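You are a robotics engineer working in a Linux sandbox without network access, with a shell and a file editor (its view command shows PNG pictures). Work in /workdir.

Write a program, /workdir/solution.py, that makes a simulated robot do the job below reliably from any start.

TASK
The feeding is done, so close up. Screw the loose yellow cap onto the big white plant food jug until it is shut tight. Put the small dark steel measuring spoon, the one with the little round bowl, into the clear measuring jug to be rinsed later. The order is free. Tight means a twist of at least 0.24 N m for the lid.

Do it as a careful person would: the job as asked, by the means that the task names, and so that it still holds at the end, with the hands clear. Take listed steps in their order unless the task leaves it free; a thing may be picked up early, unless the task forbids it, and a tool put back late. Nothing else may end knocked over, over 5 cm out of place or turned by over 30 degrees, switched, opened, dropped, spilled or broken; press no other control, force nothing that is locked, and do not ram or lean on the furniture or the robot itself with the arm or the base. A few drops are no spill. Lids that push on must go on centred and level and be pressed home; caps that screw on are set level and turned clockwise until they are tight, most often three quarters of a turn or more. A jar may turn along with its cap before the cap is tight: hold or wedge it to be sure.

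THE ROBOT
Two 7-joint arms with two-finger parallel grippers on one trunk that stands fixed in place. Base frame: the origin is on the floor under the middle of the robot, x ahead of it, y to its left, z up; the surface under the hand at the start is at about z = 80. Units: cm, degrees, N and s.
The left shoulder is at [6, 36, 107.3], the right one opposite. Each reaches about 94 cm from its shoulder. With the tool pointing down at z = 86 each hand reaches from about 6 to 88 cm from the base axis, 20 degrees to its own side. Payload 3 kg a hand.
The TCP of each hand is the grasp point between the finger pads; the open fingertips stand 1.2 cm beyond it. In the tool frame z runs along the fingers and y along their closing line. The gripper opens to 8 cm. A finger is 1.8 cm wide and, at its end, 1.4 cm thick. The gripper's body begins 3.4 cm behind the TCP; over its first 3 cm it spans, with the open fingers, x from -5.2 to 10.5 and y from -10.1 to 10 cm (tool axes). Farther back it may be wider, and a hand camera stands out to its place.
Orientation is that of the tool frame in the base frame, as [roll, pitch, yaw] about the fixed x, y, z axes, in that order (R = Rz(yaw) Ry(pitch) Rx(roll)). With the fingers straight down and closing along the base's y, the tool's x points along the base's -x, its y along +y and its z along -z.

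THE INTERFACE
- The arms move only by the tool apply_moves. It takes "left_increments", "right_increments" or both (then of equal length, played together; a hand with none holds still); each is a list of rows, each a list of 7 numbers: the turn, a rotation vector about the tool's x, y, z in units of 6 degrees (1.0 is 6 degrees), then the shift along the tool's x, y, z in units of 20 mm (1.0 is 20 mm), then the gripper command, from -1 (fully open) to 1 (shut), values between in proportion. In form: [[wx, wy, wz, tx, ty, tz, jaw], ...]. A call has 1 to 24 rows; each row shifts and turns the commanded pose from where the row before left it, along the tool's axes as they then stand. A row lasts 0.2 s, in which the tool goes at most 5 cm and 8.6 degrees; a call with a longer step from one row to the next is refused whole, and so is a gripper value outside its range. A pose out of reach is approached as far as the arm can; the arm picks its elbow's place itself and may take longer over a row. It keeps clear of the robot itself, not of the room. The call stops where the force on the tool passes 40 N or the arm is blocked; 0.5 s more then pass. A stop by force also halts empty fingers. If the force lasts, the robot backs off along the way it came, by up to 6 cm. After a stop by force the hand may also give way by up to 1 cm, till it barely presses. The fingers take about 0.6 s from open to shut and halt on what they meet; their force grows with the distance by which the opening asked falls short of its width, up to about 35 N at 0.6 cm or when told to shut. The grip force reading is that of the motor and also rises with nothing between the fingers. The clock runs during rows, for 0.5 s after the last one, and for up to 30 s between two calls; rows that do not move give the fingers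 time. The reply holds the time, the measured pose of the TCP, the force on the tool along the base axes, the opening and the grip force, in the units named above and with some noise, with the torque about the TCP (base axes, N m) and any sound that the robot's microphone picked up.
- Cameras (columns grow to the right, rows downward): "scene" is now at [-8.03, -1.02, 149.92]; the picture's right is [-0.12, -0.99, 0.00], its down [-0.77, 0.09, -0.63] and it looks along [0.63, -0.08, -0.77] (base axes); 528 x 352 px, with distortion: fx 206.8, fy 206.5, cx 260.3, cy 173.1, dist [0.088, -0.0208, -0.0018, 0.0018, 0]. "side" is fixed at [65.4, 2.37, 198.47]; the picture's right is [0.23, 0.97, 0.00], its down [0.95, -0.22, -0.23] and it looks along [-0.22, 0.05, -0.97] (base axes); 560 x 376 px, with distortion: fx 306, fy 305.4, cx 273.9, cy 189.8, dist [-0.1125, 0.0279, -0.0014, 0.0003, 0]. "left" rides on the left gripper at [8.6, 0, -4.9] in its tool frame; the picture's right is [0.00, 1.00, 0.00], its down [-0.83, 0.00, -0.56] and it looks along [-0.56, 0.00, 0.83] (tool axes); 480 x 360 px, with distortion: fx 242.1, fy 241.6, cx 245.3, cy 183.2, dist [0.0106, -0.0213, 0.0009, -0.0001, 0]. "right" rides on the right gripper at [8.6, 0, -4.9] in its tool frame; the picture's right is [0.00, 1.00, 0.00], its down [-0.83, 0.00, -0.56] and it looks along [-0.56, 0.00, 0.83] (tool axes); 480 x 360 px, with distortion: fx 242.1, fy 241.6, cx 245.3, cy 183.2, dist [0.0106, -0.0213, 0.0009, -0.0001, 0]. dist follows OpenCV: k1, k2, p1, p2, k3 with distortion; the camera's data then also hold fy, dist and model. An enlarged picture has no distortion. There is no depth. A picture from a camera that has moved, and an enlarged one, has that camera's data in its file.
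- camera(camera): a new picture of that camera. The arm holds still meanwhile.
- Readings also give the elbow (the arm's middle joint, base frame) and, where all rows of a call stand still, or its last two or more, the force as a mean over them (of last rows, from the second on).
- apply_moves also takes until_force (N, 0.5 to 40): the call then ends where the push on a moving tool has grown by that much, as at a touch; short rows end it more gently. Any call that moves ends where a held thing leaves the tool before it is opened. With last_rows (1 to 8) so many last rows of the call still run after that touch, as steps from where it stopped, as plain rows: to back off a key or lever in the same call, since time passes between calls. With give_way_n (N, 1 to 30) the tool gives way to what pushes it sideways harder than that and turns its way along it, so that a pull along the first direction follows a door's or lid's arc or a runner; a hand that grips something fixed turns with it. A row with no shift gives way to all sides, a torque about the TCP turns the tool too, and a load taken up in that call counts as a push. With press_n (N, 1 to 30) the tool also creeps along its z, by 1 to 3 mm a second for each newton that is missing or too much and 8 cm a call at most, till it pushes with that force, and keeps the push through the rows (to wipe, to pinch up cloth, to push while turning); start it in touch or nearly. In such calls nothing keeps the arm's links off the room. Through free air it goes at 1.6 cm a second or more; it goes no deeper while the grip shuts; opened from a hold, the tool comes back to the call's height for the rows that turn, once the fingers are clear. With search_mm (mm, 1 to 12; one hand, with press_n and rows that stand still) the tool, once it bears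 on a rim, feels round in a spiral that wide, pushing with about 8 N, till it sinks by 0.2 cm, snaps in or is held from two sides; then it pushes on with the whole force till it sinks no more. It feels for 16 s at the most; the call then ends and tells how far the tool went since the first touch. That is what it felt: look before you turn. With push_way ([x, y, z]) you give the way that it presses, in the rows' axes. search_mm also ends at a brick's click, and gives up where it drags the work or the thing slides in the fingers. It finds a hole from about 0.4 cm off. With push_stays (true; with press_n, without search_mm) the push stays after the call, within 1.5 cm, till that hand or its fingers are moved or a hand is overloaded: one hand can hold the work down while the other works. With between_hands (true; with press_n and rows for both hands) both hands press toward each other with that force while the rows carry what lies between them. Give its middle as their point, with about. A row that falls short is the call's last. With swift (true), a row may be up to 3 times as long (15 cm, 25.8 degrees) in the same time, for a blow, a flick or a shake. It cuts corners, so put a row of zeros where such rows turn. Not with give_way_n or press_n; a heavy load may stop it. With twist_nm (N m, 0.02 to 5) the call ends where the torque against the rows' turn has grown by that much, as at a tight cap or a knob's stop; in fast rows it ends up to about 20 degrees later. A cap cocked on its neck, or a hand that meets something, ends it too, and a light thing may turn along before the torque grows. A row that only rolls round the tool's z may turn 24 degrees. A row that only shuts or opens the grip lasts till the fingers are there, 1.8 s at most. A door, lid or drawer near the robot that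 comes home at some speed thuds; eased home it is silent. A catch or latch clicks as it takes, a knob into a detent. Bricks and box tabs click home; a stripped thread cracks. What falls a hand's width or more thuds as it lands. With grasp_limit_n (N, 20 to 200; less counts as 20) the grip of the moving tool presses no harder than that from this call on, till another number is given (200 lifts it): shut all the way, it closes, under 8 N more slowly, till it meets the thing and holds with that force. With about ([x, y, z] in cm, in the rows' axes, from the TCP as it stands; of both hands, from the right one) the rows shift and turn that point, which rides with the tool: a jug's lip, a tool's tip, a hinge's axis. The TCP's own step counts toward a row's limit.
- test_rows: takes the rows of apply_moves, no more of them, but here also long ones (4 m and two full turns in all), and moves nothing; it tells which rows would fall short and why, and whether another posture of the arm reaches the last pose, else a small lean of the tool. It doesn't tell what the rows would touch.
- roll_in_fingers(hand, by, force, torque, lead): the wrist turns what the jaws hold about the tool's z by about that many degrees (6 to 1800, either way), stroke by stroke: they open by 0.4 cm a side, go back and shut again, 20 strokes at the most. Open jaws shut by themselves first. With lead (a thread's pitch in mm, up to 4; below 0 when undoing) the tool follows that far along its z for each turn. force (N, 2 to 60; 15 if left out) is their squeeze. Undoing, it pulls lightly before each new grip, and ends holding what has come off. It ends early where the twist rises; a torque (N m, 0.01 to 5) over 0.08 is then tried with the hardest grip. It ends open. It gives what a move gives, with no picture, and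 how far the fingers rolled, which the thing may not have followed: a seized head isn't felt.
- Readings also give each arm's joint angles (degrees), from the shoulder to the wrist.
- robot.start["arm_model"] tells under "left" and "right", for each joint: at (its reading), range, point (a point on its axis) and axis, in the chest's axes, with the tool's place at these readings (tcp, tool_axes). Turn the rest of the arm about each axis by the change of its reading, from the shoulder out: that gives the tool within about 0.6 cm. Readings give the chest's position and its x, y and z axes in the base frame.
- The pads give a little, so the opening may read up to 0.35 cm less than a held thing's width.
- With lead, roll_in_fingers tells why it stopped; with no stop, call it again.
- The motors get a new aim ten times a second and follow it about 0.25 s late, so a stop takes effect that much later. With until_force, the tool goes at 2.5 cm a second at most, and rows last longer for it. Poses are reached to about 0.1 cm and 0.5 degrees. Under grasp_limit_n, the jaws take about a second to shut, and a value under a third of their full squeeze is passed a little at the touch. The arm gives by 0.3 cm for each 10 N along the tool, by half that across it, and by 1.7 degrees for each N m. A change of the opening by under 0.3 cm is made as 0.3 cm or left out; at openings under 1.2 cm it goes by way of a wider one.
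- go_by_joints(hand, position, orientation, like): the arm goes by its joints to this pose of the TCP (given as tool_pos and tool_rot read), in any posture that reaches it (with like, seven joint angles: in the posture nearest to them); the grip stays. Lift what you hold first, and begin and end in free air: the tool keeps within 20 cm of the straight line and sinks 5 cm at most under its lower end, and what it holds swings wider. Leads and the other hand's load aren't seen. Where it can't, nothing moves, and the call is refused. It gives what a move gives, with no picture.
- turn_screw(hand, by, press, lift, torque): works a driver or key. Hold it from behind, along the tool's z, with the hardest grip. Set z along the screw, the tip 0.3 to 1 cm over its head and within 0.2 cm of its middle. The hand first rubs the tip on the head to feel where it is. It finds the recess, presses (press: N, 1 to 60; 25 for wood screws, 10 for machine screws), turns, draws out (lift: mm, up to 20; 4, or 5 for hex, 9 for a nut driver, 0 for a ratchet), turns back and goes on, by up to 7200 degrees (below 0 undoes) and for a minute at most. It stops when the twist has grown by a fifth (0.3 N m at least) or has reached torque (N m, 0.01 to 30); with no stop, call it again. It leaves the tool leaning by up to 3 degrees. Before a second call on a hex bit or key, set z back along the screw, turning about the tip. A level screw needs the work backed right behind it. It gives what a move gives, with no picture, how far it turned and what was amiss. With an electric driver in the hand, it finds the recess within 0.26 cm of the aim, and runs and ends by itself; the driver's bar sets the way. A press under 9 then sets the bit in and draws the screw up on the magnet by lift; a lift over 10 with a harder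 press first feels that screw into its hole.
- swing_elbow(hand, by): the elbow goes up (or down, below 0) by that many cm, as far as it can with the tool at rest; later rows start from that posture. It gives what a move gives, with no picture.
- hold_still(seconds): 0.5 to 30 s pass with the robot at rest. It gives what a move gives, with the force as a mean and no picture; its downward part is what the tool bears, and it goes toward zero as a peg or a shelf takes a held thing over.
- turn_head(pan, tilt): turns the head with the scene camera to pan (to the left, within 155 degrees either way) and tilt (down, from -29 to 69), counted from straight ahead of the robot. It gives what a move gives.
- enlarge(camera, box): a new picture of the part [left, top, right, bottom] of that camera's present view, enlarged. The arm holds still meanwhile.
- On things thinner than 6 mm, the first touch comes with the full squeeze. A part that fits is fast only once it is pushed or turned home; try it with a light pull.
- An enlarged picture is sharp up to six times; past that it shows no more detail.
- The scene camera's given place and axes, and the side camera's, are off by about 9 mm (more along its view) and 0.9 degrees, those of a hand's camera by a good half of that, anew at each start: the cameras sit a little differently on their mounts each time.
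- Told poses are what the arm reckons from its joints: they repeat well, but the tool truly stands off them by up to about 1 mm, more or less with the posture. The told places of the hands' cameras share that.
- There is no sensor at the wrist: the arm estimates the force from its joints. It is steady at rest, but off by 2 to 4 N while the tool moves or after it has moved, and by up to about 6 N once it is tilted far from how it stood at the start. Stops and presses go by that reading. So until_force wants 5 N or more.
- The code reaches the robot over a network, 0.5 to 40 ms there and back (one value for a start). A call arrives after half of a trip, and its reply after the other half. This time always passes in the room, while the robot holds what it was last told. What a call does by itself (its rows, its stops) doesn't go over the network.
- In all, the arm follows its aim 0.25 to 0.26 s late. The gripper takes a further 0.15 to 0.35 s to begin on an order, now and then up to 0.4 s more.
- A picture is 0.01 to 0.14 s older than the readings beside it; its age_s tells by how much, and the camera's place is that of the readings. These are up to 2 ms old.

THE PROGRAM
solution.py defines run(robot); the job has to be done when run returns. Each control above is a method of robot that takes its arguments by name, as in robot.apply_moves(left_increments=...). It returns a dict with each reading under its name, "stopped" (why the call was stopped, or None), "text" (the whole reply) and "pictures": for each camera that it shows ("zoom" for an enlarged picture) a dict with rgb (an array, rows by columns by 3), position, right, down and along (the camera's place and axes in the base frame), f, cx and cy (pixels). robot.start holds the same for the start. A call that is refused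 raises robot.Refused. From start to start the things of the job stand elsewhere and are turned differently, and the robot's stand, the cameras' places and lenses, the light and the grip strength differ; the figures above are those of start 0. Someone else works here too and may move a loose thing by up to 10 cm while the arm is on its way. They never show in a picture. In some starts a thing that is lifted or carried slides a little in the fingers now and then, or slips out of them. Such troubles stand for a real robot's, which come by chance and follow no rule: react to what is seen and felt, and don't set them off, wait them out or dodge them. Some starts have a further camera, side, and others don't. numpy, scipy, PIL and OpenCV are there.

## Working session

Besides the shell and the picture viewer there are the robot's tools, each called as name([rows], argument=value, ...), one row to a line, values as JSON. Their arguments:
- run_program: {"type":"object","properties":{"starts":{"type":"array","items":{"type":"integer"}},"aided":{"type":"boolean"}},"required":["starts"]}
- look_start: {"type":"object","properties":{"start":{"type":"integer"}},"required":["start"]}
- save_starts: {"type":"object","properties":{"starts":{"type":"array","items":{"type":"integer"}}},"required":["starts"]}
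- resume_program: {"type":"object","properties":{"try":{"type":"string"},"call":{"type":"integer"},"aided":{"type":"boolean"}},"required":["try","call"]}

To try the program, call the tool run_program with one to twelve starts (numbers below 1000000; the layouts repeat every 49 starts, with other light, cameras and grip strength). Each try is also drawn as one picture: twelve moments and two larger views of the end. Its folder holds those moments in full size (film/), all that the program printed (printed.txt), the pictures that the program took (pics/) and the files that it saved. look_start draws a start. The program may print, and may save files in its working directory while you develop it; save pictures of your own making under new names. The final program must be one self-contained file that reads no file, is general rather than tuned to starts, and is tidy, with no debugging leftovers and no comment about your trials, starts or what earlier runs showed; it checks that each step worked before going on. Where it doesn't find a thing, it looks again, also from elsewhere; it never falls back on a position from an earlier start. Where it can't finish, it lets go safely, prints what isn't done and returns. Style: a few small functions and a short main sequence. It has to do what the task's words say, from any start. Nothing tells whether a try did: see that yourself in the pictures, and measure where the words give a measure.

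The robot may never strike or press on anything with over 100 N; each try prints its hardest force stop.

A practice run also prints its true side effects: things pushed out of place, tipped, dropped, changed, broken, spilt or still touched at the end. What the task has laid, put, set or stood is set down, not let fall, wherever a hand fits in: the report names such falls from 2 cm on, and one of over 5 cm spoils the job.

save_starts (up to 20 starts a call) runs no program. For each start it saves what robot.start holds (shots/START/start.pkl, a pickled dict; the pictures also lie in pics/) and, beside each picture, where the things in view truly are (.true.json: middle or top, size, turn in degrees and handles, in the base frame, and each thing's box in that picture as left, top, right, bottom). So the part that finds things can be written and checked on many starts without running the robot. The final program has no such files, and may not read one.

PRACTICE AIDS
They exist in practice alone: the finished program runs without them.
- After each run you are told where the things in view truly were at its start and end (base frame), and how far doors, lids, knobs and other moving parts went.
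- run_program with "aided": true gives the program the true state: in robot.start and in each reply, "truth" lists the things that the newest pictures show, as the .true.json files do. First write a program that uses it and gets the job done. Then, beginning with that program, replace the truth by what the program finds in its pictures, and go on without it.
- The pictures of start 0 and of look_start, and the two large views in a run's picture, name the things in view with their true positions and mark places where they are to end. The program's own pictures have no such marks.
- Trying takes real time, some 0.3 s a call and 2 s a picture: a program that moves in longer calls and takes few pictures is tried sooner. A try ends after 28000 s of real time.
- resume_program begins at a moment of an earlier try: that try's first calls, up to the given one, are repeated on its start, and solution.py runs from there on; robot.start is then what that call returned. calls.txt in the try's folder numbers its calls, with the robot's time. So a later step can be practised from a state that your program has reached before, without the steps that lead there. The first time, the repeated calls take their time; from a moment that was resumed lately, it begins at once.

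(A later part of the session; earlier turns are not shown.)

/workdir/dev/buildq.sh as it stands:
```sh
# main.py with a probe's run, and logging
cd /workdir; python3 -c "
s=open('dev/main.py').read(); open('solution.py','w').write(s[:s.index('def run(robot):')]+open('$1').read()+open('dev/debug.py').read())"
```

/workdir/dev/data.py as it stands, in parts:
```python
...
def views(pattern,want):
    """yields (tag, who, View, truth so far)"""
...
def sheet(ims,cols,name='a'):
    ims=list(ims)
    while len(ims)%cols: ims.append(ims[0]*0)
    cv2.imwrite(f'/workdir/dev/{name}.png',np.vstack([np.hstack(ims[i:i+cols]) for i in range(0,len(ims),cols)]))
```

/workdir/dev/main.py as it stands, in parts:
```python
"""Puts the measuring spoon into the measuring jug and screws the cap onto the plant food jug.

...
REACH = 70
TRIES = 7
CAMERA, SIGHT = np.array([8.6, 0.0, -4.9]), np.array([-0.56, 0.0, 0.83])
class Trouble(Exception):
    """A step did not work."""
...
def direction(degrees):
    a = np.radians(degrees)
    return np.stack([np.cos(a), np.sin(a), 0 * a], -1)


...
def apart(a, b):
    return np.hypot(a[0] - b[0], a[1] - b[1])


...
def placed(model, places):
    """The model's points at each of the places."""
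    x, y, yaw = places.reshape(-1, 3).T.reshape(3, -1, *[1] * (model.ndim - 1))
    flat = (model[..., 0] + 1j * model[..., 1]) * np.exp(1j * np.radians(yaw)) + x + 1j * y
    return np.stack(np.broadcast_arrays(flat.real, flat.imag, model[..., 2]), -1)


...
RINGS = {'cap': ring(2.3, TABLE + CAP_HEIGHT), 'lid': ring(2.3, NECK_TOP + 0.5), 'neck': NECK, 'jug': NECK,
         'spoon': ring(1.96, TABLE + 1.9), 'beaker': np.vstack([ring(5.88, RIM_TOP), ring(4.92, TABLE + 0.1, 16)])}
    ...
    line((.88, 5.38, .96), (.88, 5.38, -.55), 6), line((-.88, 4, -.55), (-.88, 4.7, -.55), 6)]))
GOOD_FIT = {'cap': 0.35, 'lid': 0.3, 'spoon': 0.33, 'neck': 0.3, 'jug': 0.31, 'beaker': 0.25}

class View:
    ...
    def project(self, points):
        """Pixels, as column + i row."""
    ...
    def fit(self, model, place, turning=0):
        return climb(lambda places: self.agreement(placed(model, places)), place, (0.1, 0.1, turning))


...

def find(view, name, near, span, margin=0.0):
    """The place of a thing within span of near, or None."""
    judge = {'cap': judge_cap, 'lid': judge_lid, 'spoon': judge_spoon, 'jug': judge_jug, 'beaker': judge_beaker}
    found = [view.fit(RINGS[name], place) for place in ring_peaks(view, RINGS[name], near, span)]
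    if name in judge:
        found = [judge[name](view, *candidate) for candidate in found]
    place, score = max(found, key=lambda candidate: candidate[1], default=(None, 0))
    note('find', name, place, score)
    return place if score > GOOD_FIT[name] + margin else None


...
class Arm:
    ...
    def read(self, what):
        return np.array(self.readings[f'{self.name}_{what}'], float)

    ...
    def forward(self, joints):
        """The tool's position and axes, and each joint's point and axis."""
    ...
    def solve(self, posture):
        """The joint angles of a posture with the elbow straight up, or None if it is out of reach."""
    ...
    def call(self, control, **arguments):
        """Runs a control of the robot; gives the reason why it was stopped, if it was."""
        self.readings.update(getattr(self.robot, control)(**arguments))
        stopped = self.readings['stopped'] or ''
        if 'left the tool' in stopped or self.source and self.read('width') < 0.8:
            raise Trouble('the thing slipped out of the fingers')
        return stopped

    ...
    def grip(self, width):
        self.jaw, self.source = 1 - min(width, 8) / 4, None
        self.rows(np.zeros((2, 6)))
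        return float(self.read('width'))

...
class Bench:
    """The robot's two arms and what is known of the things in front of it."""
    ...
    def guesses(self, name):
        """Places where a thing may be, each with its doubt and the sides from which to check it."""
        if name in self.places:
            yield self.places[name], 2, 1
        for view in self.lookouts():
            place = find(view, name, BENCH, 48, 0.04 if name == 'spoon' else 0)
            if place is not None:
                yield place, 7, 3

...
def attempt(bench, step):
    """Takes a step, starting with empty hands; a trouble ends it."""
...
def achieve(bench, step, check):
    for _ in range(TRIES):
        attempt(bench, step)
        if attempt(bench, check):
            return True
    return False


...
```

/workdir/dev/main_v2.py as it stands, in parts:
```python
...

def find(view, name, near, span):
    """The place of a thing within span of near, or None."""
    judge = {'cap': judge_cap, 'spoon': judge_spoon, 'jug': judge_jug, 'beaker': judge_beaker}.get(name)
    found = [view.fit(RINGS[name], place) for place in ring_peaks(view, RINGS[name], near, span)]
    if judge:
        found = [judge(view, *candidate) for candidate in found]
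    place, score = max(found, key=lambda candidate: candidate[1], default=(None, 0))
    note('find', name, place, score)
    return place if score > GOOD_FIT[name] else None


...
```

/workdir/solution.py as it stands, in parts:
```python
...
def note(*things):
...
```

```bash
cd /workdir && cat > dev/ev.py <<'E'
import sys,glob,re,numpy as np
for d in sorted(glob.glob(f'/workdir/runs/{sys.argv[1]}_start*')):
    L=open(d+'/notes.txt').read().splitlines(); T={}; before=None; out=[]
    for l in L:
        m=re.match(r'\s+TRUTH (.*) \[(.*)\] yaw (\S+) tilt (\S+)',l)
        if m: T[m[1]]=(eval('['+m[2]+']'),float(m[3]),float(m[4]))
        if 'roll_in_fingers' in l and before is None: before=dict(T)
        if re.match(r'\s+(roll|seat|search|TROUBLE)',l): out.append(l.split()[0][:4]+' '+(l.split()[1] if 'TROUBLE' not in l else ' '.join(l.split()[2:])))
    s=''
    if before and 'lid' in before:
        dj=(before['plant food jug'][1]-T['plant food jug'][1]+180)%360-180; dl=(before['lid'][1]-T['lid'][1])%360
        s=f'turn {dl-dj:.0f} jug {dj:.0f} z {T["lid"][0][2]} tilt {T["lid"][2]}'
    print(d.split('/')[-1],s,'|',', '.join(out))
E
python3 dev/ev.py 030; grep -h "find beaker" runs/02[349]_*/notes.txt runs/030_*/notes.txt | awk '{for(i=1;i<=NF;i++) if($i=="ERR") print $(i-1)}' | sort -n | head -30 | tr '\n' ' '; grep -A8 "roll_in" runs/030_start211/notes.txt | cut -c1-220; grep -B8 "roll_in" runs/030_start211/notes.txt | cut -c1-220
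```

```text
030_start197 turn 265 jug 2 z 106.1 tilt 0.0 | TROU the beaker is not where it was, seat 1.55, sear 0.01, roll 256.00
030_start198 turn 266 jug 0 z 106.1 tilt 0.0 | seat 1.67, sear 0.11, roll 232.00
030_start199 turn 265 jug 4 z 106.1 tilt 0.0 | TROU the thing slipped out of the fingers, seat 1.53, sear 0.01, roll 246.00
030_start201 turn 265 jug 0 z 106.1 tilt 0.0 | seat 0.13, roll 246.00
030_start205 turn 265 jug 0 z 106.1 tilt 0.0 | seat 1.70, sear 0.16, roll 256.00
030_start206 turn 266 jug 2 z 106.1 tilt 0.0 | seat 1.62, sear 0.07, roll 232.00
030_start207 turn 267 jug 0 z 106.1 tilt 0.0 | seat 0.15, roll 256.00
030_start208 turn 267 jug 2 z 106.1 tilt 0.0 | TROU the thing slipped out of the fingers, seat 1.79, sear 0.20, roll 256.00
030_start209 turn 265 jug 3 z 106.1 tilt 0.0 | seat 1.53, sear 0.00, roll 256.00
030_start210 turn 265 jug 4 z 106.1 tilt 0.0 | seat 0.12, roll 255.00
030_start211 turn 270 jug 0 z 106.1 tilt 0.0 | TROU the thing slipped out of the fingers, seat 1.68, sear 0.15, roll 222.00
030_start212 turn 265 jug 2 z 106.1 tilt 0.0 | seat 1.67, sear 0.10, roll 256.00
0.24 0.25 0.26 0.26 0.26 0.27 0.27 0.27 0.28 0.28 0.28 0.29 0.29 0.29 0.29 0.30 0.30 0.31 0.31 0.31 0.31 0.31 0.31 0.31 0.32 0.32 0.32 0.32 0.32 0.32 98 roll_in_fingers tighten_cap<close_jug<attempt<achieve t=198.1 right [51.94, -6.04, 106.49] [179.8, -0.3, -177.7] w=7.22 F=[0.4, 0.1, 0.6] T=[0.02, -0.01, 0.16] the twist at the wrist rose to the torque asked for 
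    TRUTH lid [51.9, -6.1, 106.1] yaw -22.0 tilt 0
    roll 222.00 the twist at the wrist rose to the torque asked for
99 apply_moves grip<release<tighten_cap t=199.4 right [51.94, -6.04, 106.49] [179.8, -0.3, -177.7] w=8.0 F=[0.4, 0.1, 0.6] T=[0.0, 0.02, 0.15]  
100 apply_moves slide<move t=201.1 right [51.92, -6.07, 114.48] [179.8, -0.3, -177.7] w=8.0 F=[1.8, 0.8, 2.2] T=[-0.09, 0.06, -0.04]  
101 apply_moves grip<release<tighten_cap t=202.0 right [51.92, -6.07, 114.48] [179.8, -0.3, -177.7] w=8.0 F=[1.8, 0.5, 2.1] T=[-0.07, 0.08, -0.02]  
102 go_by_joints go<cross<travel<hand_views t=204.1 right [53.99, -4.66, 119.97] [-180.0, -26.0, -146.7] w=8.0 F=[-0.4, 0.4, 1.9] T=[0.03, -0.2, -0.13]  
103 camera view<hand_views<locate<cap_is_on_jug<jug_is_shut
    find lid [51.8  -6.09  0.  ] 0.54 ERR [-0.1   0.01] yaw -22.0
94 camera view<hand_views<cap_is_on_jug<close_jug<attempt
    find lid [51.71 -6.08  0.  ] 0.52 ERR [-0.19 -0.08] yaw -112.0
    find jug [51.78 -6.09 80.  ] 0 ERR [-0.12 -0.09] yaw 64.0
    find lid [51.71 -6.08  0.  ] 0.52 ERR [-0.19 -0.08] yaw -112.0
    choose right [ 51.78  -6.09 110.8 ] 33.15 0.00 0.00 room 2.30
95 go_by_joints go<cross<travel<tighten_cap t=163.3 right [51.78, -6.05, 118.0] [-180.0, 0.3, -146.7] w=8.0 F=[-0.5, -0.8, -0.5] T=[-0.13, -0.05, 0.14]  
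96 apply_moves slide<move t=165.1 right [51.76, -6.14, 110.8] [179.8, -0.1, -146.7] w=8.0 F=[-0.6, -1.2, 1.6] T=[0.0, -0.08, 0.24]  
97 apply_moves slide<touch t=168.4 right [51.77, -6.13, 106.76] [-179.9, -0.3, -147.1] w=8.0 F=[0.3, -0.7, 0.2] T=[-0.01, 0.06, 0.11]  
98 roll_in_fingers tighten_cap<close_jug<attempt<achieve t=198.1 right [51.94, -6.04, 106.49] [179.8, -0.3, -177.7] w=7.22 F=[0.4, 0.1, 0.6] T=[0.02, -0.01, 0.16] the twist at the wrist rose to the torque asked for 
```

```bash
cd /workdir/dev && cat > t39.py <<'E'
from data import *
out=[]; main.note=lambda *a: out.append(a)
rng=np.random.default_rng(0); G=[];B=[];ims=[]
for pat in ('024_*','030_*'):
  for tag,who,v,T in views(pat,lambda who,h:'approach<put_spoon' in who):
    t=T['measuring jug']; c=np.r_[np.array(t['centre'][:2])-1.5*direction(t['yaw'])[:2],0]
    find(v,'beaker',c,2); G.append(out[-1][3]); p=out[-1][2]
    im=v.picture['rgb'][...,::-1].copy()
    for q in v.project(placed(RINGS['beaker'],p))[0,:,0]: cv2.circle(im,(int(q.real),int(q.imag)),2,(0,0,255),-1)
    cv2.putText(im,f'{tag} {G[-1]:.2f}',(4,20),0,.7,(0,0,255),2); ims.append((G[-1],cv2.resize(im,(320,240))))
    for k in range(6):
        find(v,'beaker',c+direction(rng.uniform(0,360))*rng.uniform(4,10),2)
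        if out[-1][2] is not None and apart(out[-1][2],c)>1: B.append((round(out[-1][3],2),round(apart(out[-1][2],c),1)))
print(np.sort(G)); print(sorted(B)[::-1][:20],len(B))
ims.sort(key=lambda a:a[0]); sheet([a[1] for a in ims[:8]],4)
E
python3 t39.py
```

```text
[0.24 0.26 0.26 0.27 0.28 0.3  0.3  0.31 0.31 0.32 0.33 0.33 0.33 0.34 0.35 0.35 0.35 0.36 0.36 0.36 0.36 0.37 0.38 0.39 0.43]
[(0.2, np.float64(3.0)), (0.18, np.float64(9.5)), (0.17, np.float64(3.3)), (0.17, np.float64(3.3)), (0.17, np.float64(2.4)), (0.16, np.float64(3.3)), (0.16, np.float64(3.1)), (0.15, np.float64(4.1)), (0.15, np.float64(3.4)), (0.15, np.float64(2.7)), (0.15, np.float64(2.7)), (0.14, np.float64(9.7)), (0.14, np.float64(4.6)), (0.13, np.float64(9.6)), (0.13, np.float64(4.8)), (0.13, np.float64(4.7)), (0.13, np.float64(4.7)), (0.13, np.float64(4.7)), (0.13, np.float64(4.7)), (0.13, np.float64(4.4))] 136
```

View /workdir/dev/a.png

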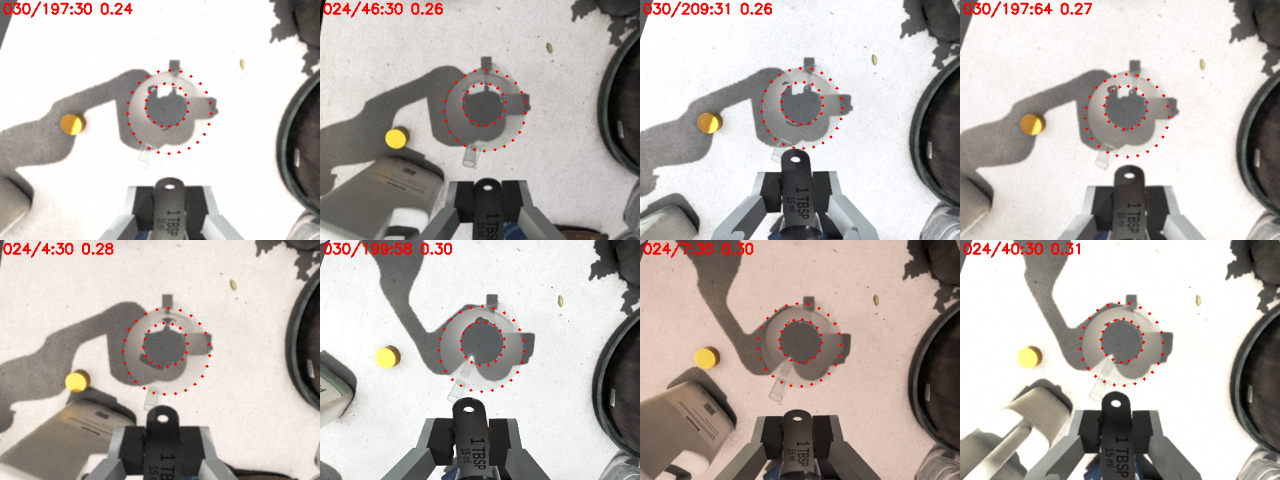

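```bash
cd /workdir && python3 - <<'E'
import glob,re,collections,numpy as np
S=collections.defaultdict(list)
for f in glob.glob('runs/02[349]_*/notes.txt')+glob.glob('runs/030_*/notes.txt'):
    kind=''
    for l in open(f):
        if l[0].isdigit(): kind='head' if 'head_view' in l else 'hand'
        m=re.match(r'\s+find (\w+) \[.*?\] (\S+) ERR \[(.*?)\]',l)
        if m and float(m[2])>0:
            e=np.hypot(*map(float,m[3].split())); S[m[1],kind,e<(6 if kind=='head' else 1)].append(float(m[2]))
for k in sorted(S): v=np.sort(S[k]); print(k,len(v),v[:6] if k[2] else v[::-1][:6])
E
```

```text
('beaker', 'hand', np.True_) 112 [0.24 0.25 0.26 0.26 0.26 0.27]
('beaker', 'head', np.True_) 36 [0.27 0.28 0.29 0.29 0.29 0.31]
('cap', 'hand', np.True_) 103 [0.39 0.4  0.4  0.4  0.41 0.41]
('cap', 'head', np.True_) 42 [0.34 0.34 0.55 0.55 0.56 0.59]
('jug', 'head', np.True_) 36 [0.37 0.4  0.4  0.4  0.41 0.41]
('lid', 'hand', np.False_) 1 [0.21]
('lid', 'hand', np.True_) 156 [0.49 0.49 0.5  0.5  0.5  0.5 ]
('neck', 'hand', np.True_) 103 [0.43 0.46 0.48 0.49 0.5  0.5 ]
('spoon', 'hand', np.False_) 8 [0.47 0.32 0.29 0.27 0.24 0.23]
('spoon', 'hand', np.True_) 70 [0.35 0.36 0.36 0.36 0.36 0.38]
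('spoon', 'head', np.False_) 7 [0.41 0.38 0.35 0.28 0.28 0.25]
('spoon', 'head', np.True_) 33 [0.32 0.33 0.35 0.45 0.45 0.46]
```

```bash
cd /workdir && python3 - <<'E'
s=open('dev/main.py').read()
s=s.replace("GOOD_FIT = {'cap': 0.35, 'lid': 0.3, 'spoon': 0.33, 'neck': 0.3, 'jug': 0.31, 'beaker': 0.25}","GOOD_FIT = {'cap': 0.3, 'lid': 0.3, 'spoon': 0.33, 'neck': 0.3, 'jug': 0.28, 'beaker': 0.21}")
s=s.replace("def find(view, name, near, span, margin=0.0):\n    \"\"\"The place of a thing within span of near, or None.\"\"\"","def find(view, name, near, span):\n    \"\"\"The place of a thing within span of near, or None. A wide search asks for a better fit.\"\"\"")
s=s.replace("GOOD_FIT[name] + margin else","GOOD_FIT[name] + 0.04 * (span > 10) else").replace(", 48, 0.04 if name == 'spoon' else 0)",", 48)")
open('dev/main.py','w').write(s)
E
grep -n "margin\|GOOD_FIT\|BENCH, 48" dev/main.py
cat > dev/probe3.py <<'E'
_go = Arm.go
_DROPS = {}


def _dropping(self, posture):
    kind = 'cap' if self.read('width') > 3 else 'spoon'
    if self.source and kind not in _DROPS and kind in _KINDS:
        _DROPS[kind] = f = min(_RNG.uniform(0.1, 1.15), 1)
        a, b = self.read('joint angles'), self.solve(posture)
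        j = a + f * (b - a)
        p, R = self.forward(j)[:2]
        self.call('go_by_joints', hand=self.name, position=p.tolist(), orientation=Rotation.from_matrix(R).as_euler('xyz', degrees=True).tolist(), like=j.tolist())
        note('TROUBLE', 'test drop', kind, f)
        jaw, source = self.jaw, self.source
        self.grip(float(self.read('width')) + 0.6)
        self.grip(0)
        self.source = source
        raise Trouble('dropped')
    _go(self, posture)


Arm.go = _dropping
_KINDS = 'cap', 'spoon'


def run(robot):
    global _RNG
    _RNG = np.random.default_rng(int(robot.start['pictures']['scene']['rgb'].sum()))
    bench = Bench(robot)
    if not achieve(bench, put_spoon_in_beaker, spoon_is_in_beaker):
        print('Not done: the spoon is not in the measuring jug.')
    if not achieve(bench, close_jug, jug_is_shut):
        print('Not done: the cap is not screwed tight on the plant food jug.')
    attempt(bench, Bench.park)
E
sed -i 's/^TRIES = 7/TRIES = 7/' dev/main.py; sed -i '1i TRIES = 4' dev/probe3.py; sh dev/buildq.sh dev/probe3.py; python3 -c "import ast;ast.parse(open('solution.py').read())"
```

```text
102:GOOD_FIT = {'cap': 0.3, 'lid': 0.3, 'spoon': 0.33, 'neck': 0.3, 'jug': 0.28, 'beaker': 0.21}
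232:    return place if score > GOOD_FIT[name] + 0.04 * (span > 10) else None
553:            place = find(view, name, BENCH, 48)
```

run_program(starts=[213,215,216,217,218,219,220,221,222,223,224,226], aided=true)

```text
start 213: the program ran to its end; ended at 235 s after 133 calls; force stops 0; side effects: none; picture: runs/031_start213/film.png
truly, at the start (base frame, cm): plant food jug middle [44.6, -22.7, 93.4], turned -174.0 degrees; measuring spoon middle [76.0, 0.6, 80.4], turned -25.0 degrees; measuring jug middle [57.1, 16.5, 87.3], turned -90.0 degrees
truly, at the end (base frame, cm): plant food jug middle [44.6, -22.7, 93.4], turned -174.0 degrees; measuring spoon middle [77.4, 1.2, 80.4], turned 133.0 degrees; measuring jug middle [57.1, 16.6, 87.3], turned -90.0 degrees; grow bag rim middle [37.9, 53.6, 99.3]
put_spoon_in_beaker: dropped
put_spoon_in_beaker: there is no room for the arm
put_spoon_in_beaker: the hand met something above the spoon
put_spoon_in_beaker: there is no room for the arm
Not done: the spoon is not in the measuring jug.
close_jug: dropped
close_jug: there is no room for the arm
close_jug: there is no room for the arm
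close_jug: there is no room for the arm
Not done: the cap is not screwed tight on the plant food jug.

start 215: the program ran to its end; ended at 338 s after 179 calls; force stops 0; side effects: none; picture: runs/031_start215/film.png
truly, at the start (base frame, cm): plant food jug middle [49.7, -10.7, 93.4], turned 121.0 degrees; measuring spoon middle [81.0, 10.6, 80.4], turned -25.0 degrees; measuring jug middle [62.1, 26.5, 87.3], turned -90.0 degrees
truly, at the end (base frame, cm): plant food jug middle [49.7, -10.7, 93.4], turned 119.0 degrees; measuring spoon middle [70.2, 20.2, 80.4], turned -59.0 degrees; measuring jug middle [62.1, 26.5, 87.3], turned -90.0 degrees; grow bag rim middle [42.9, 63.6, 99.3]
put_spoon_in_beaker: dropped
put_spoon_in_beaker: there is no room for the arm
put_spoon_in_beaker: there is no room for the arm
put_spoon_in_beaker: there is no room for the arm
Not done: the spoon is not in the measuring jug.
close_jug: the thing slipped out of the fingers
close_jug: the thing slipped out of the fingers
close_jug: dropped

start 216: the program ran to its end; ended at 324 s after 183 calls; force stops 0; side effects: none; picture: runs/031_start216/film.png
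truly, at the start (base frame, cm): plant food jug middle [47.6, -12.0, 93.4], turned 78.0 degrees; measuring spoon middle [76.0, 10.6, 80.4], turned -25.0 degrees; measuring jug middle [57.1, 26.5, 87.3], turned -90.0 degrees
truly, at the end (base frame, cm): plant food jug middle [47.7, -12.0, 93.4], turned 77.0 degrees; measuring spoon middle [57.7, 29.4, 84.5], turned -77.0 degrees; measuring jug middle [57.1, 26.6, 87.3], turned -90.0 degrees; grow bag rim middle [37.9, 63.6, 99.3]
put_spoon_in_beaker: dropped
put_spoon_in_beaker: the thing slipped out of the fingers
close_jug: dropped

start 217: the program ran to its end; ended at 356 s after 187 calls; force stops 0; side effects: none; picture: runs/031_start217/film.png
truly, at the start (base frame, cm): plant food jug middle [44.8, -14.4, 93.4], turned 152.0 degrees; measuring spoon middle [81.0, 0.6, 80.4], turned -25.0 degrees; measuring jug middle [62.1, 16.5, 87.3], turned -90.0 degrees; grow bag rim middle [42.9, 53.6, 99.3]
truly, at the end (base frame, cm): plant food jug middle [44.8, -14.4, 93.4], turned 152.0 degrees; measuring spoon middle [67.4, 9.1, 80.4], turned -22.0 degrees; measuring jug middle [62.1, 16.5, 87.3], turned -91.0 degrees; grow bag rim middle [42.9, 53.6, 99.3]
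put_spoon_in_beaker: the thing slipped out of the fingers
put_spoon_in_beaker: dropped
put_spoon_in_beaker: there is no room for the arm
put_spoon_in_beaker: there is no room for the arm
Not done: the spoon is not in the measuring jug.
close_jug: dropped
close_jug: there is no room for the arm
close_jug: the cap did not go onto the neck
close_jug: the cap did not go onto the neck
Not done: the cap is not screwed tight on the plant food jug.

start 218: the program ran to its end; ended at 273 s after 156 calls; force stops 0; side effects: none; picture: runs/031_start218/film.png
truly, at the start (base frame, cm): plant food jug middle [27.6, -7.2, 93.4], turned 135.0 degrees; measuring spoon middle [76.0, 5.6, 80.4], turned -25.0 degrees; measuring jug middle [57.1, 21.5, 87.3], turned -90.0 degrees; pouch top middle [76.9, -10.8, 92.7]; sack top middle [95.4, -24.5, 113.2]
truly, at the end (base frame, cm): plant food jug middle [27.6, -7.1, 93.4], turned 133.0 degrees; measuring spoon middle [72.1, 29.8, 80.9], turned 7.0 degrees; measuring jug middle [57.1, 21.5, 87.3], turned -90.0 degrees; grow bag rim middle [37.9, 58.6, 99.3]
put_spoon_in_beaker: dropped
put_spoon_in_beaker: there is no room for the arm
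put_spoon_in_beaker: there is no room for the arm
put_spoon_in_beaker: there is no room for the arm
Not done: the spoon is not in the measuring jug.
close_jug: dropped

start 219: the program ran to its end; ended at 261 s after 162 calls; force stops 0; side effects: bark crumb tipped; bark crumb was pushed out of place; picture: runs/031_start219/film.png
truly, at the start (base frame, cm): plant food jug middle [30.5, -7.5, 93.4], turned 148.0 degrees; measuring spoon middle [76.0, 10.6, 80.4], turned -25.0 degrees; measuring jug middle [57.1, 26.5, 87.3], turned -90.0 degrees
truly, at the end (base frame, cm): plant food jug middle [30.5, -7.5, 93.4], turned 148.0 degrees; measuring spoon middle [66.6, 20.8, 80.4], turned -78.0 degrees; measuring jug middle [57.1, 26.5, 87.3], turned -90.0 degrees; grow bag rim middle [37.9, 63.6, 99.3]
put_spoon_in_beaker: dropped
put_spoon_in_beaker: there is no room for the arm
put_spoon_in_beaker: there is no room for the arm
put_spoon_in_beaker: there is no room for the arm
Not done: the spoon is not in the measuring jug.
close_jug: the thing slipped out of the fingers
close_jug: the thing slipped out of the fingers
close_jug: the thing slipped out of the fingers
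close_jug: the thing slipped out of the fingers
Not done: the cap is not screwed tight on the plant food jug.

start 220: the program ran to its end; ended at 365 s after 201 calls; force stops 0; side effects: none; picture: runs/031_start220/film.png
truly, at the start (base frame, cm): plant food jug middle [37.9, -23.6, 93.4], turned 33.0 degrees; measuring spoon middle [76.0, 0.6, 80.4], turned -25.0 degrees; measuring jug middle [57.1, 16.5, 87.3], turned -90.0 degrees; pouch top middle [76.9, -15.7, 92.7]
truly, at the end (base frame, cm): plant food jug middle [37.9, -23.5, 93.4], turned 31.0 degrees; measuring spoon middle [61.5, 10.8, 80.4], turned -69.0 degrees; measuring jug middle [54.4, 20.8, 87.2], turned -92.0 degrees; grow bag rim middle [37.9, 53.6, 99.3]; lid middle [37.9, -23.5, 106.1], turned -28.0 degrees
put_spoon_in_beaker: the thing slipped out of the fingers
put_spoon_in_beaker: the thing slipped out of the fingers
put_spoon_in_beaker: dropped
put_spoon_in_beaker: there is no room for the arm
Not done: the spoon is not in the measuring jug.
close_jug: the thing slipped out of the fingers
close_jug: dropped

start 221: the program ran to its end; ended at 194 s after 119 calls; force stops 0; side effects: none; picture: runs/031_start221/film.png
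truly, at the start (base frame, cm): plant food jug middle [34.5, -13.9, 93.4], turned 107.0 degrees; measuring spoon middle [76.0, 5.6, 80.4], turned -25.0 degrees; measuring jug middle [57.1, 21.5, 87.3], turned -90.0 degrees
truly, at the end (base frame, cm): plant food jug middle [34.5, -13.9, 93.4], turned 107.0 degrees; measuring spoon middle [66.5, 12.5, 80.4], turned -39.0 degrees; measuring jug middle [57.1, 21.5, 87.3], turned -90.0 degrees; grow bag rim middle [37.9, 58.6, 99.3]
put_spoon_in_beaker: dropped
put_spoon_in_beaker: there is no room for the arm
put_spoon_in_beaker: there is no room for the arm
put_spoon_in_beaker: there is no room for the arm
Not done: the spoon is not in the measuring jug.
close_jug: dropped
close_jug: there is no room for the arm
close_jug: there is no room for the arm
close_jug: there is no room for the arm
Not done: the cap is not screwed tight on the plant food jug.

start 222: the program ran to its end; ended at 386 s after 178 calls; force stops 0; side effects: none; picture: runs/031_start222/film.png
truly, at the start (base frame, cm): plant food jug middle [31.8, -8.0, 93.4], turned -93.0 degrees; measuring spoon middle [76.0, 5.6, 80.4], turned -25.0 degrees; measuring jug middle [57.1, 21.5, 87.3], turned -90.0 degrees; sack top middle [95.4, -24.5, 113.2]; pouch top middle [76.9, -10.8, 92.7]; mycorrhizae pouch middle [70.9, -7.2, 85.4], turned -121.0 degrees
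truly, at the end (base frame, cm): plant food jug middle [31.7, -8.0, 93.4], turned -95.0 degrees; measuring spoon middle [56.2, 24.8, 85.2], turned -74.0 degrees; measuring jug middle [56.6, 21.5, 87.3], turned -96.0 degrees; grow bag rim middle [37.9, 58.6, 99.3]
put_spoon_in_beaker: dropped
close_jug: dropped
close_jug: the cap did not go onto the neck

start 223: the program ran to its end; ended at 254 s after 132 calls; force stops 0; side effects: none; picture: runs/031_start223/film.png
truly, at the start (base frame, cm): plant food jug middle [37.8, -22.8, 93.4], turned -93.0 degrees; measuring spoon middle [76.0, 5.6, 80.4], turned -25.0 degrees; measuring jug middle [57.1, 21.5, 87.3], turned -90.0 degrees; pouch top middle [76.9, -10.8, 92.7]
truly, at the end (base frame, cm): plant food jug middle [37.7, -22.8, 93.4], turned -100.0 degrees; measuring spoon middle [56.9, 23.9, 84.5], turned -67.0 degrees; measuring jug middle [57.1, 21.6, 87.3], turned -90.0 degrees; grow bag rim middle [37.9, 58.6, 99.3]; lid middle [37.7, -22.8, 106.1], turned -41.0 degrees
put_spoon_in_beaker: dropped
close_jug: dropped

start 224: the program ran to its end; ended at 253 s after 135 calls; force stops 0; side effects: none; picture: runs/031_start224/film.png
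truly, at the start (base frame, cm): plant food jug middle [45.5, -10.0, 93.4], turned 22.0 degrees; measuring spoon middle [76.0, 5.6, 80.4], turned -25.0 degrees; measuring jug middle [57.1, 21.5, 87.3], turned -90.0 degrees
truly, at the end (base frame, cm): plant food jug middle [45.5, -10.0, 93.4], turned 21.0 degrees; measuring spoon middle [63.6, 12.4, 80.4], turned -23.0 degrees; measuring jug middle [57.1, 21.5, 87.3], turned -90.0 degrees; grow bag rim middle [37.9, 58.6, 99.3]
put_spoon_in_beaker: dropped
put_spoon_in_beaker: there is no room for the arm
put_spoon_in_beaker: there is no room for the arm
put_spoon_in_beaker: there is no room for the arm
Not done: the spoon is not in the measuring jug.
close_jug: dropped

start 226: the program ran to its end; ended at 267 s after 199 calls; force stops 3, the hardest at 58 N; side effects: none; picture: runs/031_start226/film.png
truly, at the start (base frame, cm): plant food jug middle [31.5, -24.6, 93.4], turned -33.0 degrees; measuring spoon middle [76.0, 5.6, 80.4], turned -25.0 degrees; measuring jug middle [57.1, 21.5, 87.3], turned -90.0 degrees
truly, at the end (base frame, cm): plant food jug middle [31.5, -24.6, 93.4], turned -33.0 degrees; measuring spoon middle [81.1, 21.2, 80.9], turned -113.0 degrees; measuring jug middle [57.1, 21.5, 87.3], turned -90.0 degrees; grow bag rim middle [37.9, 58.6, 99.3]
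put_spoon_in_beaker: dropped
put_spoon_in_beaker: the left hand did not get through
put_spoon_in_beaker: the left hand did not get through
put_spoon_in_beaker: the left hand did not get through
Not done: the spoon is not in the measuring jug.
close_jug: dropped
close_jug: can't find the cap
close_jug: can't find the cap
close_jug: can't find the cap
Not done: the cap is not screwed tight on the plant food jug.
```

```bash
cd /workdir; for s in 213 215 216 217 218 219 220 221 222 223 224 226; do echo "== $s"; python3 - <<E
import re
L=open('runs/031_start$s/notes.txt').read().splitlines(); T={}; pend=None
for l in L:
    m=re.match(r'\s+TRUTH (.*) (\[.*\]) yaw (\S+) tilt (\S+)',l)
    if m: T[m[1]]=m[2]+' '+m[3]+' t'+m[4]
    if 'TROUBLE' in l and ('test drop' in l or 'slipped' in l):
        if pend: print('  ',pend[0],'->',T.get(pend[1]))
        k='measuring spoon' if 'spoon' in l else 'lid'; pend=(' '.join(l.split()[2:5])+' from '+T[k],k)
    if pend and re.match(r'\s+find (spoon|cap)',l) and re.search(r'ERR \[ ?-?0\.',l) and (('spoon' in l)==('spoon' in pend[1])):
        print('  ',pend[0],'->',T.get(pend[1])); pend=None
if pend: print('  ',pend[0],'-> END',T.get(pend[1]))
E
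done
```

```text
== 213
   drop spoon 0.46 from [69.0, 6.3, 105.0] -43.0 t10 -> [77.4, 1.2, 80.4] 133.0 t10
   drop cap 0.87 from [45.1, -19.2, 117.6] -117.0 t0 -> END [45.1, -19.2, 117.6] -117.0 t0
== 215
   drop spoon 0.67 from [70.0, 17.5, 105.5] -57.0 t16 -> [70.2, 20.2, 80.4] -59.0 t10
   the thing slipped from [44.9, 14.9, 82.2] -101.0 t0 -> [44.4, 15.5, 81.1] -101.0 t0
   the thing slipped from [43.8, 14.9, 81.1] -100.0 t0 -> [43.8, 14.9, 81.1] -100.0 t0
   drop cap 0.31 from [47.2, 7.1, 117.9] -107.0 t0 -> [47.2, 7.2, 81.1] -107.0 t0
== 216
   drop spoon 0.24 from [72.7, 12.8, 104.7] -35.0 t5 -> [83.9, 15.2, 80.4] 153.0 t10
   the thing slipped from [84.1, 15.0, 80.4] 152.0 t10 -> [84.1, 15.0, 80.4] 152.0 t10
   drop cap 0.27 from [43.8, 7.9, 118.1] -97.0 t0 -> [44.7, 2.4, 81.2] -101.0 t1
== 217
   the thing slipped from [80.5, 1.6, 80.4] -25.0 t10 -> [80.5, 1.6, 80.4] -25.0 t10
   drop spoon 0.63 from [69.8, 6.7, 106.5] -60.0 t8 -> [67.4, 9.1, 80.4] -22.0 t10
   drop cap 0.69 from [45.8, -8.4, 118.1] -89.0 t0 -> [47.7, 1.7, 81.1] 34.0 t180
== 218
   drop spoon 0.24 from [72.3, 7.9, 105.0] -34.0 t6 -> [72.1, 29.8, 80.9] 7.0 t180
   drop cap 0.23 from [37.1, 6.1, 119.2] -121.0 t6 -> [30.0, 13.5, 81.2] -121.0 t1
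== 219
   drop spoon 0.68 from [65.3, 18.2, 105.6] -50.0 t15 -> [66.6, 20.8, 80.4] -78.0 t10
   the thing slipped from [40.9, 14.6, 81.6] -97.0 t11 -> [40.5, 13.7, 81.1] -97.0 t0
   the thing slipped from [36.7, 17.2, 81.1] -107.0 t0 -> [36.7, 17.2, 81.1] -107.0 t0
   the thing slipped from [37.3, 17.4, 81.1] -126.0 t0 -> [37.3, 17.4, 81.1] -126.0 t0
   the thing slipped from [37.9, 17.6, 81.1] -127.0 t0 -> END [37.9, 17.6, 81.1] -127.0 t0
== 220
   the thing slipped from [74.4, 0.8, 80.4] -25.0 t10 -> [74.4, 0.8, 80.4] -25.0 t10
   the thing slipped from [71.0, 2.9, 80.6] -24.0 t9 -> [71.0, 2.9, 80.6] -24.0 t9
   drop spoon 0.90 from [61.7, 9.7, 108.3] -59.0 t9 -> [61.5, 10.8, 80.4] -69.0 t10
   the thing slipped from [35.0, 5.9, 81.1] -60.0 t0 -> [35.0, 5.9, 81.1] -60.0 t0
   drop cap 0.59 from [39.3, -12.4, 118.5] -80.0 t1 -> [41.0, -11.5, 81.1] -116.0 t0
== 221
   drop spoon 0.54 from [67.7, 11.3, 105.2] -47.0 t11 -> [66.5, 12.5, 80.4] -39.0 t10
   drop cap 0.49 from [39.0, -1.6, 118.4] -101.0 t0 -> [39.1, -1.7, 81.1] -101.0 t0
== 222
   drop spoon 1 from [59.9, 17.6, 106.6] -63.0 t24 -> [59.6, 8.8, 80.4] 98.0 t10
   drop cap 0.25 from [38.8, 5.4, 117.5] -88.0 t0 -> [38.8, 5.4, 81.1] -88.0 t0
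== 223
   drop spoon 0.33 from [70.9, 8.7, 105.0] -38.0 t6 -> [69.7, 7.7, 80.4] 27.0 t10
   drop cap 0.18 from [41.2, 3.6, 118.6] -96.0 t1 -> [41.2, 3.6, 81.1] -96.0 t0
== 224
   drop spoon 0.64 from [66.3, 12.2, 105.1] -50.0 t15 -> [63.6, 12.4, 80.4] -23.0 t10
   drop cap 0.20 from [41.9, 6.0, 117.7] -94.0 t0 -> [41.9, 6.0, 81.1] -94.0 t0
== 226
   drop spoon 0.34 from [70.9, 9.0, 104.9] -38.0 t6 -> [81.1, 21.2, 81.0] -114.0 t180
   drop cap 0.59 from [37.9, -12.6, 120.5] -108.0 t3 -> END [37.9, -12.6, 120.5] -108.0 t3
```

```bash
cd /workdir && python3 - <<'E'
import pickle,cv2,numpy as np
ims=[]
for s in (213,215,217,218,219,220,221,222,224,226):
    st,L=pickle.load(open(f'runs/031_start{s}/log.pkl','rb'))
    H=[x for x in L if 'zoom' in x[3] and x[2].get('box') is not None]
    # the last whole-bench head view
    big=[x for x in H if x[2]['box'][2]-x[2]['box'][0]>=max(y[2]['box'][2]-y[2]['box'][0] for y in H)-3][-1]
    im=big[3]['zoom']['rgb'][...,::-1]; h,w=im.shape[:2]; im=cv2.resize(im[int(h*.05):int(h*.9),int(w*.15):int(w*.85)],(400,300),interpolation=cv2.INTER_AREA)
    cv2.putText(im,f'{s}:{big[0]}',(4,16),0,.6,(0,0,255),2); ims.append(im)
ims+=[ims[0]*0]*2
cv2.imwrite('dev/a.png',np.vstack([np.hstack(ims[i:i+4]) for i in (0,4,8)]))
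E
```

```text
(no output)
```

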